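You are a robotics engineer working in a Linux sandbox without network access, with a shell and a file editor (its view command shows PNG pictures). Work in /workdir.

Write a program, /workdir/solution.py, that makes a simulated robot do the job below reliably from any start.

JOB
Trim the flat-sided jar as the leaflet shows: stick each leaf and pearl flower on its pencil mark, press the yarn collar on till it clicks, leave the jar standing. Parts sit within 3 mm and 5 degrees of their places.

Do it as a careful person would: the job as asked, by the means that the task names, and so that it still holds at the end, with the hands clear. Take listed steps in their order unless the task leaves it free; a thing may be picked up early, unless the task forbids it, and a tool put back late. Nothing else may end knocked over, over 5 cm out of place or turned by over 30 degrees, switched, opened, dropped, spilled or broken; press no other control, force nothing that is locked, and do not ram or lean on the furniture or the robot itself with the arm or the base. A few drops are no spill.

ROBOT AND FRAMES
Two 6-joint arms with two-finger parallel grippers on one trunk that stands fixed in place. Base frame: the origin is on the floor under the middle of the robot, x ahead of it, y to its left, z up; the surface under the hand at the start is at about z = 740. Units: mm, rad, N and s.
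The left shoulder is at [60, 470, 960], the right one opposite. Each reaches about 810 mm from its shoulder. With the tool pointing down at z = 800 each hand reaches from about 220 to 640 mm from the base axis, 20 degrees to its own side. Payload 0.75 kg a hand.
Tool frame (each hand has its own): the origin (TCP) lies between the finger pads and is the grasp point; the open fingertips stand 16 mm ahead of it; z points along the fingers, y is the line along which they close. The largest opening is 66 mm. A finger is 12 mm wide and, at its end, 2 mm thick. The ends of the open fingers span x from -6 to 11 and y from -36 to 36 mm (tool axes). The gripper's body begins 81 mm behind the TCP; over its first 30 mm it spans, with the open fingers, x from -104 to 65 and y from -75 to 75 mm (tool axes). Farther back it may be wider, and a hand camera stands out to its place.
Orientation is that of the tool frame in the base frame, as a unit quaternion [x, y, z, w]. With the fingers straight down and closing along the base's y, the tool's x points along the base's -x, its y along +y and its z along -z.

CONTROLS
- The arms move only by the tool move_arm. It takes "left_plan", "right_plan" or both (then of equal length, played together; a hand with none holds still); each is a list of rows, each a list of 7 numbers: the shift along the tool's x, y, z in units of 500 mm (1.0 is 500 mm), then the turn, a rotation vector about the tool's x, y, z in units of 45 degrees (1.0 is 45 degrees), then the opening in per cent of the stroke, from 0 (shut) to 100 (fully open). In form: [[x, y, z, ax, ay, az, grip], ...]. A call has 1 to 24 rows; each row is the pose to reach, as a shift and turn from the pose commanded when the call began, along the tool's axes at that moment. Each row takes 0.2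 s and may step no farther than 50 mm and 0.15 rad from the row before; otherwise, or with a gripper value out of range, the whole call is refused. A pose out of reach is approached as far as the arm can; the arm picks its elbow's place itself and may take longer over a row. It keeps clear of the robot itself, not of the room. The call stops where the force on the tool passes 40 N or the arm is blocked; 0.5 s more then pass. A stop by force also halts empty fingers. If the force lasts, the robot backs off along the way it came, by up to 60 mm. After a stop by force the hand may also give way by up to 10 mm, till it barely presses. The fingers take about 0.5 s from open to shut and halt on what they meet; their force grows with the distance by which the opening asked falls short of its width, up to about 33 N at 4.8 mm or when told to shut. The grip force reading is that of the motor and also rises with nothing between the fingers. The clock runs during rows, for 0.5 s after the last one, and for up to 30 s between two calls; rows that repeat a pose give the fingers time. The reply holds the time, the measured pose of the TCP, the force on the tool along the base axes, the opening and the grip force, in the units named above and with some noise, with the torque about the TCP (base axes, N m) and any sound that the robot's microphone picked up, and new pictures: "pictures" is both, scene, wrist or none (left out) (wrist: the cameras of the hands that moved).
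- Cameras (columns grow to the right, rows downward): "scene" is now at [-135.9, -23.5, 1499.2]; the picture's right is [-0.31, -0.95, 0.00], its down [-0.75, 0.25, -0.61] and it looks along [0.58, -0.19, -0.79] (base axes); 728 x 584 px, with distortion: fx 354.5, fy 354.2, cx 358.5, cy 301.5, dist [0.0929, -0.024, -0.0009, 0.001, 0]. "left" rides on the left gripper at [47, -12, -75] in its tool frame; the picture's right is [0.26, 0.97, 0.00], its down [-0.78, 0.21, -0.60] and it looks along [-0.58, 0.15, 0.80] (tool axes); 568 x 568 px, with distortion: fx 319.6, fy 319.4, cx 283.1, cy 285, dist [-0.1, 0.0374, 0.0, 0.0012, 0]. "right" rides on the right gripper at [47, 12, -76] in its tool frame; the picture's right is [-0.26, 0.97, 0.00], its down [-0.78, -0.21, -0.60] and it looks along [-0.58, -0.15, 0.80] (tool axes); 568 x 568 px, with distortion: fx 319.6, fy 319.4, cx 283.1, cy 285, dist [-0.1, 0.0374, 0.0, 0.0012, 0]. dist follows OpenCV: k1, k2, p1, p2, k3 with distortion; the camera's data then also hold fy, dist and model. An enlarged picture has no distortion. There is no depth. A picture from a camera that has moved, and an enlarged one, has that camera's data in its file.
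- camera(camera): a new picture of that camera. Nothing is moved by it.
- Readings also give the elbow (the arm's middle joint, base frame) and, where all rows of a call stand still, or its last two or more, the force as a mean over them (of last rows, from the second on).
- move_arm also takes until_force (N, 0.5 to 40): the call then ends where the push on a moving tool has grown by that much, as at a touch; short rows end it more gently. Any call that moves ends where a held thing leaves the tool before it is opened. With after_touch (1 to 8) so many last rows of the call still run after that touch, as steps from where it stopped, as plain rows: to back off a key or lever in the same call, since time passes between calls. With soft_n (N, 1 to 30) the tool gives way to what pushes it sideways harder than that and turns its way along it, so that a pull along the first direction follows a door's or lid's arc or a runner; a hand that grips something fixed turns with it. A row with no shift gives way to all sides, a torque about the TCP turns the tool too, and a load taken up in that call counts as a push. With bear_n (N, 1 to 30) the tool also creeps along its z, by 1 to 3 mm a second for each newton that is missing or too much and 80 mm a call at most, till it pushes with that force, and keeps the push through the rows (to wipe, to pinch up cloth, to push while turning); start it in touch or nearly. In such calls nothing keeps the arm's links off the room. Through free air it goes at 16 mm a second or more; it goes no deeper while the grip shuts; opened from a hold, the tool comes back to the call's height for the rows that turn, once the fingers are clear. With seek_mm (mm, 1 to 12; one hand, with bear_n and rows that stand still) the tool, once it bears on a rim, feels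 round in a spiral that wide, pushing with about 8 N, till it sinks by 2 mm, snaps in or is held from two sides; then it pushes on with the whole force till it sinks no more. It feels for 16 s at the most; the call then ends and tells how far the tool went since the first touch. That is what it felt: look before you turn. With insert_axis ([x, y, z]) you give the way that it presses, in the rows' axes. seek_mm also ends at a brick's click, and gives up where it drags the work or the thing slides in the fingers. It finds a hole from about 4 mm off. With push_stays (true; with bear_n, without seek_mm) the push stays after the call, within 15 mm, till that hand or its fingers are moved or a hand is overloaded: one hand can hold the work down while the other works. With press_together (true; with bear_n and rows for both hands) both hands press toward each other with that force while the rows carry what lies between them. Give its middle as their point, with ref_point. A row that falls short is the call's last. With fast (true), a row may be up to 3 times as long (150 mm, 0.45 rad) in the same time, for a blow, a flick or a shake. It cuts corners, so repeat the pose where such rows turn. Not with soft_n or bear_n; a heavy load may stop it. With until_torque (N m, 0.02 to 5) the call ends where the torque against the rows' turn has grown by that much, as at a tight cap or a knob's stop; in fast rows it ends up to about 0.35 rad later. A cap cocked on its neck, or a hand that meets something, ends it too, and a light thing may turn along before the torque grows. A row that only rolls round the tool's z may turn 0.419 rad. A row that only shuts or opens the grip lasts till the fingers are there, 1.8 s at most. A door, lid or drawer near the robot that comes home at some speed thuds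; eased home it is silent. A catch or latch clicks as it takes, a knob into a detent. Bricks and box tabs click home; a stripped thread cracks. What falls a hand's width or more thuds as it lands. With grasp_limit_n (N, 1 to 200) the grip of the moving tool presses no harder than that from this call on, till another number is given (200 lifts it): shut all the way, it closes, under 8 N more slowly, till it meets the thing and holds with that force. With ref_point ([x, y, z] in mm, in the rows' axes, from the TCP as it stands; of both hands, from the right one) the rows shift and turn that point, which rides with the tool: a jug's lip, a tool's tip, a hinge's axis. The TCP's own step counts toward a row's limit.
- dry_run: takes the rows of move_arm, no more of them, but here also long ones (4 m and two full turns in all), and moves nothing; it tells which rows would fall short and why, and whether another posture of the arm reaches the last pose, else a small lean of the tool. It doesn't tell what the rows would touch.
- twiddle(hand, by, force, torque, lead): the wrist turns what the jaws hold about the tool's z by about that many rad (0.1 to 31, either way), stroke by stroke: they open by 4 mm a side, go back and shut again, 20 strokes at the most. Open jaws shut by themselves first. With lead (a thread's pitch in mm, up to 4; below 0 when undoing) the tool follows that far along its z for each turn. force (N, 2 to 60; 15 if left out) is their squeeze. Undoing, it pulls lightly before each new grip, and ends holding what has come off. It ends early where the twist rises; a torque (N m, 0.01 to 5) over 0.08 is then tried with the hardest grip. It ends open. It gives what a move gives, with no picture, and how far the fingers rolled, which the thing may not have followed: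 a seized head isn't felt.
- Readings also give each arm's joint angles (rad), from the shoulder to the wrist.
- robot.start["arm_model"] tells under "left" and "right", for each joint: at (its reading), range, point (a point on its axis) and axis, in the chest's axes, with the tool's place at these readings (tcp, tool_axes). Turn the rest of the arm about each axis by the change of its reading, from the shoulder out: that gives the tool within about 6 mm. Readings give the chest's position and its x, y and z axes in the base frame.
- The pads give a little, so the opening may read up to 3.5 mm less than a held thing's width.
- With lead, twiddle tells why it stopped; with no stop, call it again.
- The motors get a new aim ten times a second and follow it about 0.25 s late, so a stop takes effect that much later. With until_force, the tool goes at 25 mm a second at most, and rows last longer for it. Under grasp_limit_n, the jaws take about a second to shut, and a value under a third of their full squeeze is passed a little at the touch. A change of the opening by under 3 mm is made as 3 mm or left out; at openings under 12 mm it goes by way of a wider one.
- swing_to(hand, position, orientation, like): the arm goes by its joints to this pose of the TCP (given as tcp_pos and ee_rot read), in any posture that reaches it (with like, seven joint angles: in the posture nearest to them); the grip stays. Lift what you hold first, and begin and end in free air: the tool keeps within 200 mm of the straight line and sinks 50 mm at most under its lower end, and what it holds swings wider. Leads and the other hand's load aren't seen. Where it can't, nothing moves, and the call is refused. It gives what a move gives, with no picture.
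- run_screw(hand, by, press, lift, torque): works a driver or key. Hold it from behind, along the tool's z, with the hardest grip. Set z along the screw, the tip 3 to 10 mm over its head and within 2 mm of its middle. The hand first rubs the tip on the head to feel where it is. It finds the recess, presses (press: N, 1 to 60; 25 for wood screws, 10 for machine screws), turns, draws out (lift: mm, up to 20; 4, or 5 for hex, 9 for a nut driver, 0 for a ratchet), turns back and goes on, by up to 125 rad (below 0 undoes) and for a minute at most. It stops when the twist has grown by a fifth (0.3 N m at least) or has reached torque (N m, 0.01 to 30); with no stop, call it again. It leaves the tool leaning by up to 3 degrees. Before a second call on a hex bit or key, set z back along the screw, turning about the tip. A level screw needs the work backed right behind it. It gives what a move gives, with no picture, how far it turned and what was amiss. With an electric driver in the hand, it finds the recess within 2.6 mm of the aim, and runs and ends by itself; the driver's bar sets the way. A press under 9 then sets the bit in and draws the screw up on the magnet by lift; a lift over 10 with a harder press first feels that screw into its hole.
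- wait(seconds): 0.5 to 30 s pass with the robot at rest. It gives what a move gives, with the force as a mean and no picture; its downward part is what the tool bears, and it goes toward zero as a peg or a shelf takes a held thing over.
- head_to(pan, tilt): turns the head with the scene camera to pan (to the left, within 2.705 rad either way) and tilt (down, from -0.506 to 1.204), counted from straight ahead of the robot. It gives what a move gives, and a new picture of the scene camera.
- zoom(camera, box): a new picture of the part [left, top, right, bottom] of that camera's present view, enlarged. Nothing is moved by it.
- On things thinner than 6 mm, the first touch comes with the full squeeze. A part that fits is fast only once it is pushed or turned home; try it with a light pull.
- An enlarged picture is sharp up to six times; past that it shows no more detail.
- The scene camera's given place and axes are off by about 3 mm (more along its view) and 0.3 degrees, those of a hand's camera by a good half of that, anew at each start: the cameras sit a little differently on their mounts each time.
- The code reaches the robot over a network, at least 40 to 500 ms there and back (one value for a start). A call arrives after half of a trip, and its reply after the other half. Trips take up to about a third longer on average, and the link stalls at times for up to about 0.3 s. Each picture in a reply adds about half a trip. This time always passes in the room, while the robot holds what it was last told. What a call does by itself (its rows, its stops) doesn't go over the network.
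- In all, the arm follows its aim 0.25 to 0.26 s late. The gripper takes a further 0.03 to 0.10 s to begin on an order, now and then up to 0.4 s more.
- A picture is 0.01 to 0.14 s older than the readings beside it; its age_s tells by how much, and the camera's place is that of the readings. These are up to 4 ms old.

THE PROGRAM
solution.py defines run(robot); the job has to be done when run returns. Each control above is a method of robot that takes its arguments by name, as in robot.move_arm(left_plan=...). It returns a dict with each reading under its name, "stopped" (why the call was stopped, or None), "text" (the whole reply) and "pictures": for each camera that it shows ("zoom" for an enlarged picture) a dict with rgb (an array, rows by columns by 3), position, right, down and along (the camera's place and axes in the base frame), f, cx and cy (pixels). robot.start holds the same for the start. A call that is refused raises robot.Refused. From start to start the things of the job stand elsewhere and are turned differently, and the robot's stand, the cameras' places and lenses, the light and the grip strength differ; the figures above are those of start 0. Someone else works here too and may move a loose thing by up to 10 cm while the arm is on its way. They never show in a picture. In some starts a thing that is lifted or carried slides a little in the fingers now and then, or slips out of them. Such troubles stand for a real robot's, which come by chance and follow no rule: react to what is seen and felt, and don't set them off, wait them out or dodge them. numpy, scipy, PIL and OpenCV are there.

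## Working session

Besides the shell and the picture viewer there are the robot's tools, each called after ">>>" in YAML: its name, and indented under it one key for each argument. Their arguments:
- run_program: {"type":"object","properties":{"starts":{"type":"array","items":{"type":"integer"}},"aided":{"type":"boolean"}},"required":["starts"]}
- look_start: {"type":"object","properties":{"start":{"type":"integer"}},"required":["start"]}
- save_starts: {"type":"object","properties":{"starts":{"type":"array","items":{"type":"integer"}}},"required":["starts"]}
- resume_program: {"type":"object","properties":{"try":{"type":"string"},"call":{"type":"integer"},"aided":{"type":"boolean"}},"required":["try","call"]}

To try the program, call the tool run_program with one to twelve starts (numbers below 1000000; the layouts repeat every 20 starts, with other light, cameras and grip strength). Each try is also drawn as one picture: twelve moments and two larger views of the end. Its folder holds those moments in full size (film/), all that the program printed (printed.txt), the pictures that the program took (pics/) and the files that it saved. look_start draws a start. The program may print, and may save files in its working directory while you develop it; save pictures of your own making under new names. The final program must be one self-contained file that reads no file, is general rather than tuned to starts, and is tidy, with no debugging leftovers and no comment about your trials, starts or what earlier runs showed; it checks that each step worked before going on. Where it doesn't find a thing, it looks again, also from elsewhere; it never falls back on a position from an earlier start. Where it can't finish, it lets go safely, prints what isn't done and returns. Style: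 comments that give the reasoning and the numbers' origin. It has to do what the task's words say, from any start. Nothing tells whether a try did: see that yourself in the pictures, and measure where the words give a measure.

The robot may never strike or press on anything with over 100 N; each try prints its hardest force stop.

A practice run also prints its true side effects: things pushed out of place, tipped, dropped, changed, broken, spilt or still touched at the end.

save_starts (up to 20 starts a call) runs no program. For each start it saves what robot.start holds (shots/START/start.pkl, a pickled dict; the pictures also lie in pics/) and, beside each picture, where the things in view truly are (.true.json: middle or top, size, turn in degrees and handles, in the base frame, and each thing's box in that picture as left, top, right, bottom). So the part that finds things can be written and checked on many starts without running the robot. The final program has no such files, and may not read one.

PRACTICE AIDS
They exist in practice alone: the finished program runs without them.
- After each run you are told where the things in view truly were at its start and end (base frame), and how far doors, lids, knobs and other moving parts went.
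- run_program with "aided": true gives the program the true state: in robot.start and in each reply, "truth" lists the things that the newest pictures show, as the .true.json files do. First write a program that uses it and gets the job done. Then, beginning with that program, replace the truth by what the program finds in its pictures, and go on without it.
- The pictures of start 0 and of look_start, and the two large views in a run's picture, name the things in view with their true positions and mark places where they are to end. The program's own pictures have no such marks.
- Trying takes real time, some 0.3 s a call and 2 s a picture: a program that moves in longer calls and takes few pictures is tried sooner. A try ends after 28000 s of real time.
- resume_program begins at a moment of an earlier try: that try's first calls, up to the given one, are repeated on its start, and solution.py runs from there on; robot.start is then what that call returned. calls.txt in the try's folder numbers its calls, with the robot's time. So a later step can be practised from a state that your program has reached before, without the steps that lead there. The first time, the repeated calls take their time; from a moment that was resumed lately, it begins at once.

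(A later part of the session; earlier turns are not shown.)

View /workdir/pics/m.png

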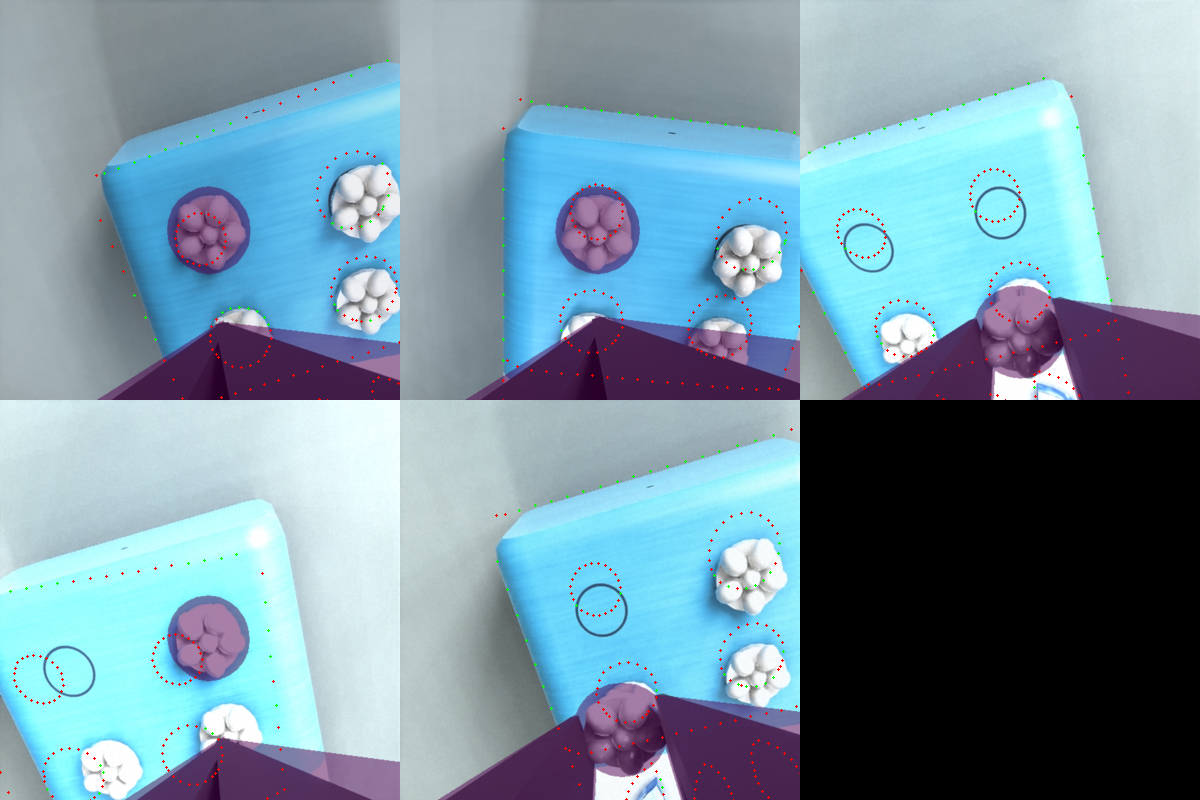

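```bash
cd /workdir; wc -l src/*.py; cat src/g_job.py
```

```text
    79 src/a_geom.py
   147 src/b_pic.py
   158 src/c_shapes.py
   255 src/c_sight.py
   381 src/d_arm.py
    49 src/dev.py
   327 src/e_plan.py
   124 src/f_scene.py
   652 src/g_job.py
    48 src/x1.py
    51 src/x10.py
    16 src/x11.py
    25 src/x12.py
    39 src/x13.py
    28 src/x14.py
    41 src/x15.py
    28 src/x16.py
   101 src/x2.py
   117 src/x3.py
   119 src/x4.py
    26 src/x5.py
     2 src/x6.py
    30 src/x7.py
    14 src/x8.py
    26 src/x9.py
    30 src/xh.py
  2913 total
JAR_WEIGHT = 4.0
OVER_PARTS, OVER_JAR = 832.0, 910.0
WIDTHS = {LEAF: 11.0, FLOWER: 15.5, COLLAR: 51.0}
GOOD_ENOUGH = [(2.6, 4.2), (2.0, 3.2), (2.2, 3.5), (2.4, 3.8), (2.5, 4.0)]
PRESSES = [(9, 2), (9, 2), (9, 2), (7, 8)]
SEAT = pose(rot_x(-90), (0, 121, -25))


class Job:
    def __init__(self, robot):
        self.robot, self.table = robot, Table()
        self.arms = self.left, self.right = Arm(robot, 'left'), Arm(robot, 'right')
        self.face_known = self.collar_on = self.finished = False
        self.doubted, self.troubles, self.pattern = set(), [], None

    @property
    def jar(self):
        return self.table.jar

    @property
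    def over(self):
        return OVER_JAR if self.jar is None or is_upright(self.jar.T) else OVER_PARTS

    def alone(self, arm):
        """The arms work in turn, the other one out of the way."""
        (self.left if arm is self.right else self.right).park()
        return arm

    def survey(self, pan):
        for arm in self.arms:
            arm.park()
        for arm in self.arms:
            if arm.mount is arm.given_mount:
                arm.find_mount()
        scene, table = Scene(self.robot, pan), self.table
        table.lay_out(scene.whole, scene.find_boards(), scene.find_leaflet())
        shape = self.jar.shape if self.jar else Jar()
        J, self.face_known = scene.find_jar(shape, self.jar and self.jar.T)
        table.jar = Thing(shape, J, (6, 6, 0.3, 0.04))
        left = [part for k, part in enumerate(PARTS) if k not in shape.stuck]
        scene.find_loose(table, {COLLAR: int(not self.collar_on), LEAF: left.count(LEAF), FLOWER: left.count(FLOWER)})
        table.posts = table.posts or [(POSTS[thing.shape], pose(rot_z(heading(thing.T)), [*thing.middle[:2], TABLE + 30]))
                                      for thing in table.things if thing.shape in PARTS]
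        dbg('SURVEY', self.robot.n, J[:3, 3], heading(J), self.face_known, [(t.shape.kind, t.T[:3, 3].round().tolist()) for t in self.table.things])

    # ---- the jar

    def jar_views(self, arm):
        """Poses in the arm's reach from which its camera sees the jar, the marked side first."""
        jar = self.jar
        middle = apply(jar.T, jar.shape.middle)
        if is_upright(jar.T):
            face = wrap(np.degrees(np.arctan2(-jar.T[1, 2], -jar.T[0, 2])) - arm.outward(middle))
            near = np.clip(face, -90, 90)
            views = [(240, 40, near, 0), (240, 35, near * 0.4, 0), (230, 22, near * 0.7, 55), (230, 22, near * 0.7, -55),
                     (240, 30, 0, 0), (260, 45, 0, 0), (240, 30, -near * 0.4, 0)]
        else:
            views = [(250, 20, 0, 0), (210, 25, 0, 55), (210, 25, 0, -55), (180, 10, 0, 0), (230, 35, 40, 0), (230, 35, -40, 0)]
        return [V for V in (arm.view(middle, *view) for view in views) if arm.posture(V) is not None]

    def watch_jar(self, arm, T, always=True):
        """Looks at the jar from as many sides as it takes for the tool to come to T within about 1.5 mm."""
        jar, seen, missed = self.jar, 0, 0
        for V in self.jar_views(arm):
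            if (seen or not always) and arm.doubt(jar, T) < 1.7:
                return
            self.alone(arm).travel(V, self.over)
            fit = arm.see(jar)
            if fit is None and not self.face_known:
                jar.put(flipped(jar.T), jar.rest.spread)
                fit = arm.see(jar)
                self.face_known = fit is not None
                if fit is None:
                    jar.put(flipped(jar.T), jar.rest.spread)
            seen, missed = seen + (fit is not None), missed + (fit is None)
            self.face_known |= fit is not None and fit.face_shown
            if missed > seen + 1:
                break
        dbg('  watched', seen, missed, arm.doubt(jar, T))
        if not seen or arm.doubt(jar, T) > 3.5:
            raise Trouble('the jar is not where it was')

    def take_jar(self, arm, grip):
        jar = self.jar
        self.watch_jar(arm, jar.T @ grip, always=False)
        self.alone(arm).jaws(64)
        arm.travel(backed(jar.T @ grip), self.over + 20)
        before = jar.T
        if arm.see(jar) is None or norm(gap(before, jar.T)[:3]) > 6:
            raise Trouble('the jar is not where it was')
        if arm.settle(jar.T @ grip) > 5:
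            raise Trouble("the hand does not get to the jar's neck")
        held = inv(arm.tool) @ jar.T
        held[1, 3] -= apply(held, NECK)[1]
        arm.jaws(0)
        arm.held = (jar, held)
        self.check_grip(arm)
        return inv(held)

    def check_grip(self, arm):
        """The pads give, so the opening reads up to 3.5 mm under the width of what is held."""
        thing, held = arm.held
        if not -4.5 < arm.opening - width(thing.shape, held) < 3.5:
            dbg('  LOST', arm.opening, self.robot.n)
            raise Trouble(f'the {arm.name} hand has not got what it should hold')

    def leave_jar(self, arm, J):
        self.check_grip(arm)
        arm.jaws(60)
        arm.held = None
        self.jar.put(J, (4, 4, 0.3, 0.06))
        arm.move(backed(arm.tool), step=12)

    def carry_jar(self, to, angle):
        """Takes the standing jar to a place and turns it, or as much of that as one arm can do in one grip."""
        J = self.jar.T
        between_arms = choose_meeting(self.table, self.arms, J) if is_upright(J) else (to + apply(J, NECK)) / 2
        hops = [(to, angle), (to, angle / 2), (to, 0), (between_arms, 0)]
        for (to, angle), arm in [(hop, arm) for hop in hops for arm in self.arms[::-1]]:
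            plan = norm(apply(J, NECK)[:2] - to[:2]) + abs(angle) > 5 and carrying(arm, J, to, angle)
            if plan:
                break
        else:
            raise Trouble('no arm can carry the jar from where it stands')
        dbg('CARRY', self.robot.n, arm.name, to, plan[1])
        grip = self.take_jar(arm, plan[0])
        path = gliding(self.jar.T, to, plan[1] - np.degrees(gap(J, self.jar.T)[5]) * (angle != 0))
        swept = np.array([apply(T, FOOT if is_upright(J) else BED) for T in path])
        lift = 10 if self.table.off_boards(swept).min() > 5 else 30
        if is_upright(J) and self.table.off_things(swept).min() < 5:
            lift = 58
        arm.move(raised(path[0], lift) @ grip, step=8, load=JAR_WEIGHT)
        self.check_grip(arm)
        arm.follow(arm.solve([raised(T, lift) @ grip for T in path[1:]], arm.q), JAR_WEIGHT)
        dbg('  carried', gap(raised(path[-1], lift) @ grip, arm.tool) * [1, 1, 1, 57, 57, 57])
        self.check_grip(arm)
        arm.move(path[-1] @ grip, step=5)
        dbg('  down', gap(path[-1] @ grip, arm.tool) * [1, 1, 1, 57, 57, 57], arm.force)
        self.leave_jar(arm, path[-1])

    def carry_to_bed(self):
        J, bed = self.jar.T, choose_bed(self.table, self.arms)
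        goal = rising(bed)[-1] if is_upright(J) else bed @ shift(0, 0, -25) @ pose(rot_y(-upper_side(J))) @ shift(0, 0, 25)
        self.carry_jar(apply(goal, NECK), np.degrees(gap(J, goal)[5]))

    def tip_jar(self):
        """Lays the standing jar on its back, or stands the lying one up, with the edge of its foot on the table."""
        down = is_upright(self.jar.T)
        for arm in self.arms[::-1]:
            grip = tipping(arm, on_its_back(self.jar.T) if down else self.jar.T)
            if grip is not None:
                break
        else:
            return self.carry_to_bed()
        dbg('TIP', self.robot.n, down, arm.name)
        grip = self.take_jar(arm, grip)
        path = rising(on_its_back(self.jar.T))[::-1] if down else rising(self.jar.T)
        arm.follow(arm.solve([raised(T, 2) @ grip for T in path[:-1]], arm.q), JAR_WEIGHT / 2)
        self.check_grip(arm)
        arm.move(path[-1] @ grip, step=4)
        dbg('  down', gap(path[-1] @ grip, arm.tool) * [1, 1, 1, 57, 57, 57], arm.force)
        self.leave_jar(arm, path[-1])

    def lay_jar(self):
        """Gets the jar on its back where both arms reach its marks."""
        for _ in range(7):
            if self.jar.T[2, 2] > 0.9:
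                if beyond_reach(self.arms, self.jar.T) < 4:
                    return
                self.carry_to_bed()
            elif is_upright(self.jar.T):
                arm = self.right if self.jar.T[1, 3] < 120 else self.left
                self.watch_jar(arm, self.jar.T @ neck_grip(30), always=not self.face_known)
                J = on_its_back(self.jar.T)
                bed = apply(J, BED)
                fits = (beyond_reach(self.arms, J) < -5 and self.table.room(bed).min() > 3
                        and self.table.within(bed[BED[:, 1] < 100]).min() > 0 and tipping(self.right, J, [70]) is not None)
                self.tip_jar() if fits else self.carry_to_bed()
            else:
                self.tip_jar()
        raise Trouble('the jar could not be laid down')

    def stand_jar(self):
        """Gets the jar standing, and sees that its trim is still on."""
        for _ in range(4):
            if not is_upright(self.jar.T):
                self.tip_jar()
        if not is_upright(self.jar.T):
            raise Trouble('the jar could not be stood up')
        self.check_trim()

    def hand_over_jar(self):
        """Gets the standing jar to where the left arm reaches it from straight above."""
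        for _ in range(4):
            if norm((apply(self.jar.T, NECK) - self.left.points[1])[:2]) < 582:
                return
            self.carry_jar(choose_meeting(self.table, self.arms, self.jar.T), 0)
        raise Trouble('the jar could not be brought to the left arm')

    # ---- loose things

    def loose(self, shape, place):
        """The loose thing of this shape that is nearest to its place. The hands look for what the head can't see."""
        table = self.table
        spots = sorted(table.places(130) + [0, 0, TABLE + 15], key=lambda spot: norm(spot - self.jar.middle))
        spots, table.hints = table.hints[-4:] + spots, []
        while not any(thing.shape is shape for thing in table.things):
            if not spots:
                table.disproved.clear()
                raise Trouble('a part is not to be seen')
            spot = spots.pop(0)
            arm = self.left if spot[1] > 0 else self.right
            views = [V for V in (arm.view(spot, 270, lean) for lean in (-2, 10, 25))
                     if arm.postures([V]) is not None and table.clears(V, None)]
            if views:
                self.alone(arm).travel(views[0], OVER_JAR)
                picture = arm.look_at(spot, 115)
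                for fallen in (False, True):
                    find_loose(picture, spot[:2], 115, table, {shape: 1}, fallen, sure=0.72)
        return min((thing for thing in table.things if thing.shape is shape), key=lambda thing: norm(gap(thing.T, place)[:2]))

    def others(self, part):
        """The poses of the parts that could be taken for this one."""
        return [T for _, T in self.table.others(part)]

    def shows_face(self, shape, T, pictures):
        """Whether the side of a part that the pictures show, the first most squarely, is its face. Pearls mottle a flower
        by 0.06 to 0.2, its glued side is plain to 0.01. A leaf's face has the glitter that was seen on a leaf on its
        post: that correlates by 0.5 to 1, the glued side by 0.3 at most."""
        dbg('   face?', [(facing(p, T), mottling(p, T) if shape is FLOWER else self.pattern is None or alike(self.pattern, glitter(p, T))) for p in pictures])
        if shape is FLOWER:
            return mottling(pictures[0], T) > 0.03
        square = pictures[:1] + [picture for picture in pictures[1:] if facing(picture, T) > 0.6]
        return self.pattern is None or any(alike(self.pattern, glitter(picture, T)) > 0.45 for picture in square)

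    def size_up(self, arm, part):
        """Looks at a part till three lines of sight agree on it: the share of its edges that fit, its pose and the pictures."""
        shape, middle = part.shape, part.middle
        guesses = [shape.posed(R, middle) for R in attitudes(shape, 12)]
        sights, best = [], (0, 0, part.T, [])
        for looks, V in enumerate(close_views(arm, self.table, part), 1):
            self.alone(arm).travel(V, self.over)
            picture = arm.look_at(middle, shape.radius + 26)
            found = [(score, apply(T, shape.middle)) for score, T in search(picture, shape, guesses, 24)
                     if score > 0.3 and all(norm(gap(T, other)[:2]) > 7 for other in self.others(part))]
            dbg('  look', self.robot.n, found[:2])
            for _, point in found[:1]:
                for group in [*combinations(sights, 1), *combinations(sights, 2)]:
                    centre, miss = crossing([*group, (picture, point)], middle)
                    pictures = [other for other, _ in group] + [picture]
                    if miss < 2.6 + shape.cell:
                        share, T = fit_freely(pictures, shape, centre)
                        dbg('   fit', len(pictures), apply(T, shape.middle), T[:3, 2], f'{miss:.1f} {share:.2f}')
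                        best = max(best, (share + 0.25 * len(group), share, T, pictures), key=lambda option: option[0])
                sights.append((picture, point))
            if (len(best[3]) == 3 and best[1] > 0.85) or looks - len(sights) == 3:
                break
        return best[1:]

    def examine(self, arm, part):
        """Finds how a part lies, whichever way that is. If it is well off the place that the looks were aimed at, they are
        taken again."""
        shape, middle, table = part.shape, part.middle, self.table
        share, part.T, pictures = self.size_up(arm, part)
        if norm(part.middle - middle) > (12 if share < 0.85 else 25):
            share, part.T, pictures = self.size_up(arm, part)
        if share < 0.65:
            table.disproved.append(middle)
            raise Trouble('a part is not where it was')
        T = part.T
        pictures.sort(key=lambda picture: -abs(facing(picture, T)))
        if (T[2, 2] if shape is COLLAR else facing(pictures[0], T)) < 0:
            T = shape.turned_over(T)
        if shape is not COLLAR and not self.shows_face(shape, T, pictures):
            T = shape.turned_over(T)
        part.put(T, (3, 3, 2, 1.0 if shape is FLOWER else 0.1))
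        self.note_post(part)
        before = table.boards
        table.boards = [Fit(pictures, BOARD, B, [5, 5, 0.1, 1e-3, 1e-3, 0.005], (2, 1, 0.5, 0.3)).T for B in table.boards]
        dbg(' EXAMINED', self.robot.n, arm.name, shape.kind, part.middle, T[:3, 2], f'{heading(T):.0f} {share:.2f} {len(pictures)}', sum(gap(a, b)[:2] for a, b in zip(before, table.boards)))
< truncated lines 309-371 >
...lf.put_down(arm, spot)
                    break
            else:
                raise Trouble('no hand can get at a part')
        raise Trouble('a part will not lie face up')

    def grip_for(self, arm, part, place):
        found = choose_grip(arm, self.table, part, part.T, place, WIDTHS[part.shape] + 14)
        if found is None:
            raise Trouble(f'the {arm.name} arm cannot reach a part or its place')
        return found[1:]

    # ---- leaves and flowers

    def look_round(self, arm, part):
        """A slanted look, which with the one from above gives the part's height. Glitter may glare from one side."""
        for side in (0, 45, -45):
            V = arm.view(part.T[:3, 3], 175, 30, side)
            if arm.posture(V) is not None:
                self.alone(arm).travel(V, self.over)
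                if arm.see(part, others=self.others(part)):
                    return self.note_post(part)
        raise Trouble('a part is not where it was')

    def note_post(self, part):
        """The hand's camera tells better than the head's where the post under a part is."""
        for _, T in self.table.posts:
            if norm(gap(T, part.T)[:2]) < 14 and abs(gap(T, part.T)[2]) < 6 and abs(part.T[2, 2]) > 0.999:
                T[:2, 3] = part.T[:2, 3]

    def look_with(self, arm, points):
        """A picture of the held part and the points. It tells anew how the part sits in the fingers."""
        self.check_grip(arm)
        part, held = arm.held
        picture = arm.look_at(np.vstack([apply(arm.tool @ held, part.shape.cloud), points]), 6)
        if part.shape is not FLOWER:
            slack = 0.05 if part.shape is COLLAR else 0.003
            fit = recognise(picture, part.shape, arm.tool @ held, np.array([1, 1, 0.4, slack, slack, 0.06]), 6)
            slid = gap(arm.tool @ held, fit.T) if fit else np.zeros(6)
            dbg('  in hand', self.robot.n, fit and (slid * [1, 1, 1, 57, 57, 57], round(fit.share, 2)))
            if norm(slid[:3]) > 2.6 or (part.shape is LEAF and abs(slid[5]) > 0.085):
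                arm.held = (part, inv(arm.tool) @ fit.T)
        picture.hide(apply(arm.tool @ arm.held[1], part.shape.cloud * 1.15))
        return picture

    def set_part(self, arm, k, grip, aside):
        """Carries the held part to mark k, lets it go there and hovers over it."""
        jar, part = self.jar, arm.held[0]
        for _ in range(2):
            before = jar.T
            arm.travel(hovering(jar.T @ MARKS[k] @ grip), OVER_PARTS)
            if arm.see(jar, self.look_with(arm, apply(jar.T @ MARKS[k], ring(34, 0)))) is None:
                raise Trouble('the jar is not where it was')
            if norm(gap(before, jar.T)[:3]) < 8:
                break
        held = arm.held[1]
        T = jar.T @ MARKS[k] @ grip
        lies = T @ held
        miss = gap(lies, jar.T @ MARKS[k] @ shift(*aside, 0))
        T = shift(*miss[:2], 0.4 + max(miss[2], -0.5)) @ about(T, lies[:3, 3], turn([0, 0, miss[5]]))
        arm.approach(T, within=0.9)
        self.check_grip(arm)
        dbg('  set', self.robot.n, arm.force)
        arm.jaws(WIDTHS[part.shape] + 4.5)
        arm.held = None
        part.put(jar.T @ MARKS[k], (3, 3, 0.3, 0.15))
        self.rise(arm, T)

    def rise(self, arm, T):
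        arm.follow(arm.solve([raised(T, 4), raised(T, 12), raised(T, 28), hovering(T)], arm.q))

    def check_part(self, arm, part, k):
        """Where the part lies in the frame of mark k, from one picture of both it and the jar."""
        jar = self.jar
        jar.put(pose(jar.T[:3, :3], [*jar.T[:2, 3], TABLE + 50]), (3, 3, 0.3, 0.03))
        picture = arm.look_at(apply(jar.T @ MARKS[k], ring(42, 0)), 0)
        if arm.see(part, picture, self.others(part)) is None:
            raise Trouble('a part is not where it was put')
        picture.hide(apply(part.T, part.shape.cloud * 1.2))
        if arm.see(jar, picture) is None:
            raise Trouble('the jar is not where it was')
        off = inv(jar.T @ MARKS[k]) @ part.T
        dbg(' OFF', k, off[:3, 3], heading(off))
        return off

    def stick(self, k):
        shape, arm = PARTS[k], self.arms[PARTS[k] is FLOWER]
        self.lay_jar()
        jar, part = self.jar, self.loose(shape, self.jar.T @ MARKS[k])
        dbg('STICK', k, self.robot.n, arm.reply['clock'])
        self.watch_jar(arm, jar.T @ MARKS[k] @ top_grip(0), always=False)
        if self.troubles:
            self.set_right(part, jar.T @ MARKS[k])
        else:
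            self.look_round(arm, part)
        P, grip = self.grip_for(arm, part, jar.T @ MARKS[k])
        arm.travel(hovering(P @ grip), OVER_PARTS)
        rest, picture = part.rest, arm.look_at(part.middle, shape.radius + 12)
        if arm.see(part, picture, self.others(part)) is None or part.rest is not rest:
            self.table.failed_grips.append(P @ grip)
            raise Trouble('a part is not where it was')
        if shape is LEAF and self.pattern is None:
            self.pattern = glitter(picture, part.T)
        level = LEVELS[abs(LEVELS - part.T[2, 3]).argmin()]
        dbg('  level', part.T[2, 3])
        rest.prior[2, 3], rest.spread[2] = level + shape.middle[2], 0.4
        arm.locate(part)
        self.note_post(part)
        part.T = part.T @ pose(rot_z(shape.period * round(wrap(heading(P) - heading(part.T)) / shape.period)))
        off = inv(jar.T @ MARKS[k]) @ part.T
        if norm(off[:2, 3]) < 6:
            off = self.check_part(arm, part, k)
        for tries, (far, turned) in enumerate(GOOD_ENOUGH, 1):
            if norm(off[:2, 3]) < far and abs(wrap(heading(off), shape.period)) < turned:
                break
            if tries == len(GOOD_ENOUGH):
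                raise Trouble('a part will not lie on its mark')
            self.distrust_neighbours(part)
            fetched = part.T[2, 3] < TABLE + 40
            self.take_part(arm, part, part.T @ grip, WIDTHS[shape] + (14 if fetched else 4.5))
            self.set_part(arm, k, grip, -arm.habit * [fetched, 1])
            off = self.check_part(arm, part, k)
            arm.habit += 0.45 * np.clip(off[:2, 3], -2.5, 2.5) * [fetched, 1]
        self.press_part(arm, part, k, grip)

    def distrust_neighbours(self, part):
        """A finger that goes between two leaves can shear the stuck one off, so that one is to be pressed again."""
        self.doubted |= {k for k, T in self.jar.shape.stuck.items() if norm(gap(self.jar.T @ T, part.T)[:3]) < 22.5}

    def unstick(self, k):
        self.table.things.append(Thing(PARTS[k], self.jar.T @ self.jar.shape.stuck.pop(k), (3, 3, 0.3, 0.15)))

    def press_part(self, arm, part, k, grip):
        top = part.T @ shift(0, 0, part.shape.cloud[:, 2].max()) @ grip
        arm.jaws(0)
        presses = []
        for force, ramp in PRESSES:
            arm.approach(raised(top, 0.3), within=1.3)
            presses.append(arm.push(force, ramp))
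        dbg('  pressed', self.robot.n, [(pressed, gap(top, T)[:3]) for pressed, T in presses])
        self.rise(arm, top)
        off = self.check_part(arm, part, k)
        if not any(pressed > 5 and abs(gap(top, T)[2]) < 3.5 for pressed, T in presses):
            raise Trouble('a part was not pressed on')
        if norm(off[:2, 3]) > 2.9 or abs(wrap(heading(off), part.shape.period)) > 4.8:
            raise Trouble('a part slid from its mark when it was pressed')
        self.jar.shape.stuck[k] = MARKS[k] @ off
        self.table.things.remove(part)

    def check_trim(self):
        """With the jar standing, a part that did not stick has fallen off."""
        jar, missing = self.jar, None
        for arm in self.arms[::-1]:
            for V in self.jar_views(arm)[:3]:
                self.alone(arm).travel(V, OVER_JAR)
                picture = arm.look_at(apply(jar.T, jar.shape.cloud), 20)
                fit = arm.see(jar, picture)
                if fit is None:
                    raise Trouble('the jar is not where it was')
                if not fit.face_shown:
                    continue
                fits = {k: Fit([picture], PARTS[k], jar.T @ jar.shape.stuck[k], [1, 1, 1, 0.02, 0.02, 0.02], (3, 2, 1, 0.7))
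                        for k in missing or jar.shape.stuck}
                dbg('  trim', self.robot.n, [(k, round(f.share, 2), round(f.pearls, 2)) for k, f in fits.items()])
                missing = [k for k, fit in fits.items() if not fit.good]
                if not missing:
                    return
        for k in missing or ():
            del jar.shape.stuck[k]
        if missing:
            raise Trouble('a part has come off the jar')

    # ---- the collar

    def bring_collar(self, arm, collar):
        """Slips the collar over the neck and presses it down while it is still held."""
        jar = self.jar
        P, grip = self.grip_for(arm, collar, jar.T @ SEAT)
        arm.jaws(66)
        collar.T = P
        self.take_part(arm, collar, self.hover_over(arm, collar, P @ grip), 66)
        for _ in range(3):
            arm.travel(hovering(jar.T @ SEAT @ grip, COLLAR), OVER_JAR + 10)
            if arm.see(jar, self.look_with(arm, apply(jar.T, jar.shape.cloud))) is None:
                raise Trouble('the jar is not where it was')
            T = jar.T @ SEAT @ grip
            T = shift(*gap(T @ arm.held[1], jar.T @ SEAT)[:3]) @ T
            arm.approach(raised(T, 20), within=1.0)
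            self.check_grip(arm)
            arm.move(raised(T, 1), step=4)
            dbg('  on neck', gap(T, arm.tool)[:3], arm.force, arm.heard)
            if gap(T, arm.tool)[2] < 8:
                break
            arm.move(raised(T, 30), step=8)
        else:
            raise Trouble('the collar will not go over the neck')
        self.push_till_click(arm, (12, 18, 24, 29))
        arm.jaws(66)
        arm.held = None
        arm.move(raised(T, 40), step=8)

    def push_till_click(self, arm, forces):
        for force in forces:
            if not self.collar_on:
                pressed, T = arm.push(force, ramp=2)
                dbg('  push', force, pressed, T[:3, 3], arm.heard)
                self.collar_on = 'snap' in arm.heard or 'click' in arm.heard
        if self.collar_on:
            self.jar.shape.neck = WIDTHS[COLLAR]

    def press_collar(self):
        self.stand_jar()
        self.hand_over_jar()
        arm, jar, table = self.left, self.jar, self.table
        dbg('COLLAR', self.robot.n, arm.reply['clock'])
        self.watch_jar(arm, jar.T @ neck_grip(0, 90))
        seat = jar.T @ SEAT
        if not any(thing.shape is COLLAR for thing in table.things) and not table.ruled_out(seat[:3, 3]):
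            table.things.append(Thing(COLLAR, raised(seat, 5), (3, 3, 5, 0.1)))
        collar = self.loose(COLLAR, seat)
        self.set_right(collar, seat)
        arm.heard = ''
        if norm(gap(collar.T, seat)[:3]) > 7:
            self.bring_collar(arm, collar)
        if not self.collar_on:
            collar.T = jar.T @ SEAT
            T = collar.T @ self.grip_for(arm, collar, collar.T)[1]
            arm.travel(raised(T, 40), OVER_JAR + 10)
            arm.jaws(45)
            arm.approach(raised(T, 14), within=1.5)
            self.push_till_click(arm, (20, 26, 31))
            arm.move(raised(T, 40), step=10)
        table.things.remove(collar)
        if not self.collar_on:
            raise Trouble('the collar did not click')

    # ---- the whole

    def let_go(self, arm):
        """Sets down what the hand may still hold, opens it and draws it back."""
        thing, held = arm.held or (None, None)
        if thing and thing.shape in WIDTHS and arm.opening > 2:
            arm.move(raised(arm.tool, max(0, self.over - arm.tool[2, 3])))
            spots = (choose_spot(arm, arm, self.table, thing, held, lean) for lean in (np.degrees(np.arcsin(arm.tool[2, 0])), 0))
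            spot = next((spot for spot in spots if spot is not None), None)
            if spot is None:
                raise Trouble('there is no room to put a part down')
            self.put_down(arm, spot)
        elif thing and arm.opening > 20:
            taken = thing.T @ inv(held)
            if norm(gap(taken, arm.tool)[:3]) > 8:
                arm.move(raised(arm.tool, 15))
                arm.move(raised(taken, arm.tool[2, 3] - taken[2, 3] if is_upright(arm.tool @ held) else 15))
                arm.move(taken, step=5)
            arm.jaws(60)
        arm.held = None
        if arm.grip == 0 and arm.opening > 1.5:
            arm.jaws(arm.opening + 10)
        if not arm.parked and arm.tool[2, 3] < self.over:
            T = backed(arm.tool)
            arm.move(T if arm.posture(T) is not None else raised(arm.tool, 30), step=12)

    def left_to_do(self):
        names = ['leaf'] * 3 + ['flower'] * 4
        return ([f'{name} {k + 1}' for k, name in enumerate(names) if self.jar is None or k not in self.jar.shape.stuck]
                + ['the collar'] * (not self.collar_on) + ['leaving the jar standing'] * (not self.finished))

    def next_step(self):
        if self.doubted and not any(thing.T[2, 3] > TABLE + 40 for thing in self.table.things):
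            self.unstick(self.doubted.pop())
        bare = [k for k in range(7) if k not in self.jar.shape.stuck]
        if bare:
            self.stick(bare[0])
        elif not self.collar_on:
            self.press_collar()
        else:
            self.stand_jar()
            self.finished = True
        self.table.disproved.clear()
        self.table.failed_grips.clear()

    def work(self):
        """Does the next step till none is left. After any trouble the hands are cleared and all is looked for anew."""
        troubles, fresh = self.troubles, False
        for _ in range(45):
            if not self.left_to_do() or troubles.count(self.left_to_do()) == 9:
                break
            try:
                if not fresh:
                    for arm in self.arms:
                        self.let_go(arm)
                    self.survey(pan=(0, 0.15, -0.15)[len(troubles) % 3])
                    fresh = True
                self.next_step()
            except Exception as trouble:
                dbg(type(trouble) is Trouble or __import__('traceback').format_exc())
                print('Looking again:', trouble)
                dbg('TROUBLE', self.robot.n, trouble)
                troubles.append(self.left_to_do())
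                fresh = False
        for arm in self.arms:
            for clear in (lambda: self.let_go(arm), arm.park):
                try:
                    clear()
                except Exception as trouble:
                    print('While clearing the hands:', trouble)
        print('Not done: ' + ', '.join(self.left_to_do()) if self.left_to_do() else 'The jar is trimmed.')
        dbg('END', self.robot.n, self.left.reply['clock'], np.degrees(self.left.offsets), np.degrees(self.right.offsets))
```

```bash
cd /workdir; sed -n 305,375p src/g_job.py; cat src/c_shapes.py
```

```text
        if not blocked:
            arm.jaws(0, 200 if part.shape is COLLAR else 12)
            dbg('  took', self.robot.n, arm.opening, width(part.shape, held), held[:3, 3], arm.force)
        if blocked or not -4.5 < arm.opening - width(part.shape, held) < 3.5:
            arm.jaws(opening)
            self.table.failed_grips.append(T)
            raise Trouble('the fingers came down on something' if blocked else 'the fingers did not close on the part alone')
        arm.held = (part, held)

    def put_down(self, arm, T):
        part, held = arm.held
        arm.travel(hovering(T), self.over + 40)
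        arm.approach(T, within=2.5)
        dbg('  put', self.robot.n, arm.opening, arm.force)
        arm.jaws(arm.opening + 16)
        arm.held = None
        part.put(T @ held, (5, 5, 3, 0.1))
        arm.move(hovering(T), step=10)

    def set_right(self, part, place):
        """Gets a part to lie flat and face up where its arm can take it to its place. The other arm helps if it is nearer."""
        owner, table = self.arms[part.shape is FLOWER], self.table
        for _ in range(7):
            far = {arm: norm((part.middle - arm.points[1])[:2]) for arm in self.arms}
            for arm in sorted((arm for arm in self.arms if far[arm] < 780), key=lambda arm: max(far[arm], 590) - (arm is owner)):
                self.examine(arm, part)
                if arm is owner and part.T[2, 2] > 0.999:
                    direct = choose_grip(arm, table, part, part.T, place, WIDTHS[part.shape] + 14)
                    if direct and (direct[0] > 2 or norm(gap(part.T, place)[:3]) < 7):
                        return
                plan = choose_regrip(arm, owner, table, part)
                if plan:
                    T, spot, opening = plan
                    dbg(' REGRIP', self.robot.n, arm.name, 'lean %.0f to %.0f' % tuple(np.degrees(np.arcsin([T[2, 0], spot[2, 0]]))), spot[:3, 3], round(opening), 'room', table.finger_room(T, part, opening))
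                    self.distrust_neighbours(part)
                    table.failed_grips.append(T)
                    arm.jaws(opening)
                    self.take_part(arm, part, self.hover_over(arm, part, T), opening)
                    self.put_down(arm, spot)
                    break
            else:
                raise Trouble('no hand can get at a part')
        raise Trouble('a part will not lie face up')

    def grip_for(self, arm, part, place):
        found = choose_grip(arm, self.table, part, part.T, place, WIDTHS[part.shape] + 14)
        if found is None:
            raise Trouble(f'the {arm.name} arm cannot reach a part or its place')
        return found[1:]

    # ---- leaves and flowers

    def look_round(self, arm, part):
        """A slanted look, which with the one from above gives the part's height. Glitter may glare from one side."""
        for side in (0, 45, -45):
            V = arm.view(part.T[:3, 3], 175, 30, side)
            if arm.posture(V) is not None:
                self.alone(arm).travel(V, self.over)
                if arm.see(part, others=self.others(part)):
                    return self.note_post(part)
        raise Trouble('a part is not where it was')

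    def note_post(self, part):
        """The hand's camera tells better than the head's where the post under a part is."""
        for _, T in self.table.posts:
            if norm(gap(T, part.T)[:2]) < 14 and abs(gap(T, part.T)[2]) < 6 and abs(part.T[2, 2]) > 0.999:
                T[:2, 3] = part.T[:2, 3]

    def look_with(self, arm, points):
        """A picture of the held part and the points. It tells anew how the part sits in the fingers."""
        self.check_grip(arm)
BLUE, NAVY, PALE, WOOD, LINE = range(5)
MARKS = [pose(rot_z(angle), (u, v, 0)) for u, v, angle in [(-19.5, 80, 112), (0, 83, 90), (19.5, 80, 68), (-16.5, 44, 90),
                                                           (16.5, 44, 90), (-16.5, 19, 90), (16.5, 19, 90)]]
NECK = np.array([0, 122.0, -25])


def ring(radius, z, n=24):
    t = np.arange(n) * 2 * np.pi / n
    return np.c_[radius * np.cos(t), radius * np.sin(t), np.full(n, z)]


def rounded(half_x, half_y, radius, z):
    t = np.radians((np.arange(4)[:, None] * 90 + np.linspace(0, 90, 5)).ravel())
    corner = np.repeat([(1, 1), (-1, 1), (-1, -1), (1, -1)], 5, axis=0) * [half_x - radius, half_y - radius]
    return np.c_[corner + radius * np.c_[np.cos(t), np.sin(t)], np.full(20, z)]


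def lens(half_length, half_width, z):
    """A leaf shape of two arcs, long along x."""
    r = (half_length ** 2 + half_width ** 2) / (2 * half_width)
    t = np.linspace(-1, 1, 13)[:-1] * np.arcsin(half_length / r)
    arc = np.c_[-r * np.sin(t), r * np.cos(t) - r + half_width, np.full(12, z)]
    return np.vstack([arc, arc * [-1, -1, 1]])


def along(loop, n, kind, spread, on_face=False):
    """n edge points on a closed line that has the thing on its left: rows of point, direction, kind and error in mm."""
    sides = np.roll(loop, -1, 0) - loop
    lengths = np.linalg.norm(sides, axis=1) + 1e-9
    ends = np.cumsum(lengths)
    s = (np.arange(n) + 0.5) / n * ends[-1]
    i = np.searchsorted(ends, s)
    ways = sides[i] / lengths[i, None]
    return np.c_[loop[i] + ways * (s - ends[i] + lengths[i])[:, None], ways, np.tile([kind, spread, on_face], (n, 1))]


def flatten(points, eye):
    """The points as an eye sees them, in a picture whose axes turn the same way as x and y do from above."""
    z = eye - points.mean(0)
    x = np.cross([0.3, 0.5, 0.1], z)
    axes = np.array([x, np.cross(z, x), z])
    seen = (points - eye) @ (axes / np.linalg.norm(axes, axis=1)[:, None]).T
    return (-1000 * seen[:, :2] / seen[:, 2:]).astype(np.float32)


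def silhouette(cloud, eye):
    return cloud[cv2.convexHull(flatten(cloud, eye), returnPoints=False)[:, 0]]


class Shape:
    """A convex thing: its points, the colour inside its outline, and the size in mm of a step in searching for it."""

    def __init__(self, cloud, kind=None, cell=None, spread=None, period=180):
        self.cloud, self.kind, self.cell, self.spread, self.period = cloud, kind, cell, spread, period
        self.middle = (cloud.min(0) + cloud.max(0)) / 2
        self.radius = np.linalg.norm(cloud - self.middle, axis=1).max()
        self.planes = np.unique(ConvexHull(cloud).equations.round(4), axis=0)

    def distance(self, T, points):
        """How far points are at least from the thing when it is at T; below 0 inside it."""
        return (apply(inv(T), points) @ self.planes[:, :3].T + self.planes[:, 3]).max(-1)

    def posed(self, R, middle):
        return pose(R, middle) @ shift(*-self.middle)

    def turned_over(self, T):
        return T @ self.posed(rot_x(180), self.middle)

    def edges(self, eye):
        return along(silhouette(self.cloud, eye), 48, self.kind, self.spread)


class Leaf(Shape):
    def __init__(self):
        super().__init__(np.vstack([lens(13.9, 5.4, 4), lens(13.9, 5.4, 0.3)]), NAVY, 0.6, 0.25)

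    def edges(self, eye):
        """The glossy wall mirrors what is around it, unless it is seen from the side."""
        face = self.cloud[:24] if eye[2] > 0 else self.cloud[24:]
        return along(silhouette(face if abs(eye[2]) > 0.85 * norm(eye) else self.cloud, eye), 48, NAVY, self.spread)


class Collar(Shape):
    def __init__(self):
        super().__init__(np.vstack([ring(25.2, -7), ring(25.2, 7), ring(24, 8), ring(24, -8)]), BLUE, 1.0, 0.3, 30)

    def edges(self, eye):
        """The outline, and that of the hole as far as one can see through it."""
        rims = [ring(21.3, z * np.sign(eye[2])) for z in (6.5, -6.5)]
        found = [super().edges(eye)]
        for rim, other in (rims, rims[::-1]):
            rows = along(rim[::-1] if eye[2] > 0 else rim, 28, BLUE, 0.4)
            flat = flatten(np.vstack([other, rows[:, :3]]), eye)
            found.append(rows[[cv2.pointPolygonTest(flat[:24], tuple(p), False) > 0 for p in flat[24:].tolist()]])
        return np.vstack(found)


class Jar(Shape):
    UPRIGHT = pose(rot_x(-90), (0, 0, -25))

    def __init__(self):
        levels = [(0, 3), (3, 0), (59, 0), (106, 0), (112, 5)]
        super().__init__(apply(self.UPRIGHT, np.vstack([rounded(38 - i, 25 - i, 9.5 - i, v) for v, i in levels])),
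                         BLUE, 1.6, 0.6)
        self.stuck, self.neck = {}, 42.0

    def edges(self, eye):
        """The outline, the near side of the border between blue and white, and the marks that are still bare."""
        outline = along(silhouette(self.cloud, eye), 72, BLUE, self.spread)
        sight = eye - outline[:, :3]
        outline = outline[np.linalg.norm(np.cross(outline[:, 3:6], sight), axis=1) > 0.3 * np.linalg.norm(sight, axis=1)]
        outline[outline[:, 1] > 59, 6] = PALE
        found, borders = [outline], [rounded(38, 25, 9.5, 59.1)[::-1]]
        if eye[1] < 0:
            found, borders = [outline[outline[:, 1] > 2]], borders + [rounded(35, 22, 6.5, 0)]
        for loop in borders:
            border = along(apply(self.UPRIGHT, loop), 60, BLUE, 0.5)
            sight = eye - border[:, :3]
            outward = np.cross([0, 1, 0], border[:, 3:6]) * (1 if border[0, 1] > 1 else -1)
            found.append(border[(outward * sight).sum(1) > 0.2 * np.linalg.norm(sight, axis=1)])
        if eye[2] > 0.3 * norm(eye - self.middle):
            for k, (mark, part) in enumerate(zip(MARKS, PARTS)):
                if k in self.stuck:
                    found.append(along(silhouette(apply(self.stuck[k], part.cloud), eye), 24, part.kind, 0.4, True))
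                else:
                    line = lens(12.6, 4.73, 0) if part is LEAF else ring(5.7, 0)
                    found.append(along(apply(mark, line), 24, LINE, 0.12, True))
        return np.vstack(found)


LEAF = Leaf()
FLOWER = Shape(np.vstack([ring(7.6, 0), ring(7.6, 1), ring(6.6, 4), ring(4.5, 5.6)]), PALE, 0.6, 0.3, 72)
BOARD = Shape(np.vstack([rounded(100, 120, 8, z) for z in (0, 18)]), WOOD, 5.0, 1.0)
LEAFLET = Shape(np.array([(x, y, z) for y in (-210.0, 210) for x, z in ((0, 0), (143, 265), (145, 265))]), PALE, 4.0, 1.5)
COLLAR = Collar()
PARTS = [LEAF] * 3 + [FLOWER] * 4
POSTS = {part: Shape(np.vstack([rounded(half, 3.8, 1, z) for z in (0, -12)])) for part, half in ((LEAF, 9.5), (FLOWER, 3.8))}
JAR_NECK = Shape(apply(Jar.UPRIGHT, np.vstack([ring(21, v) for v in (110, 129)])))


def attitudes(shape, step):
    """Turns that cover the ways in which a fallen thing can lie, lean or stand, with headings `step` degrees apart."""
    if shape is LEAF:
        return [rot_z(h) @ rot_y(pitch) @ rot_x(roll) for pitch in (0, -25, 25, -55, 55) for roll in (0, 90, -45, 45)
                for h in range(0, 180, step)]
    tilts = (20, 40, 65, 90) + (115, 145) * (shape is FLOWER)
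    return [np.eye(3), rot_x(180)] + [rot_z(h) @ rot_y(tilt) for tilt in tilts for h in range(0, 360, 2 * step)]


def standing(x, y, yaw):
    R = rot_z(yaw) @ rot_x(90)
    return pose(R, np.array([x, y, TABLE]) + 25 * R[:, 2])


def lying(x, y, yaw):
    return pose(rot_z(yaw), (x, y, TABLE + 50))
```

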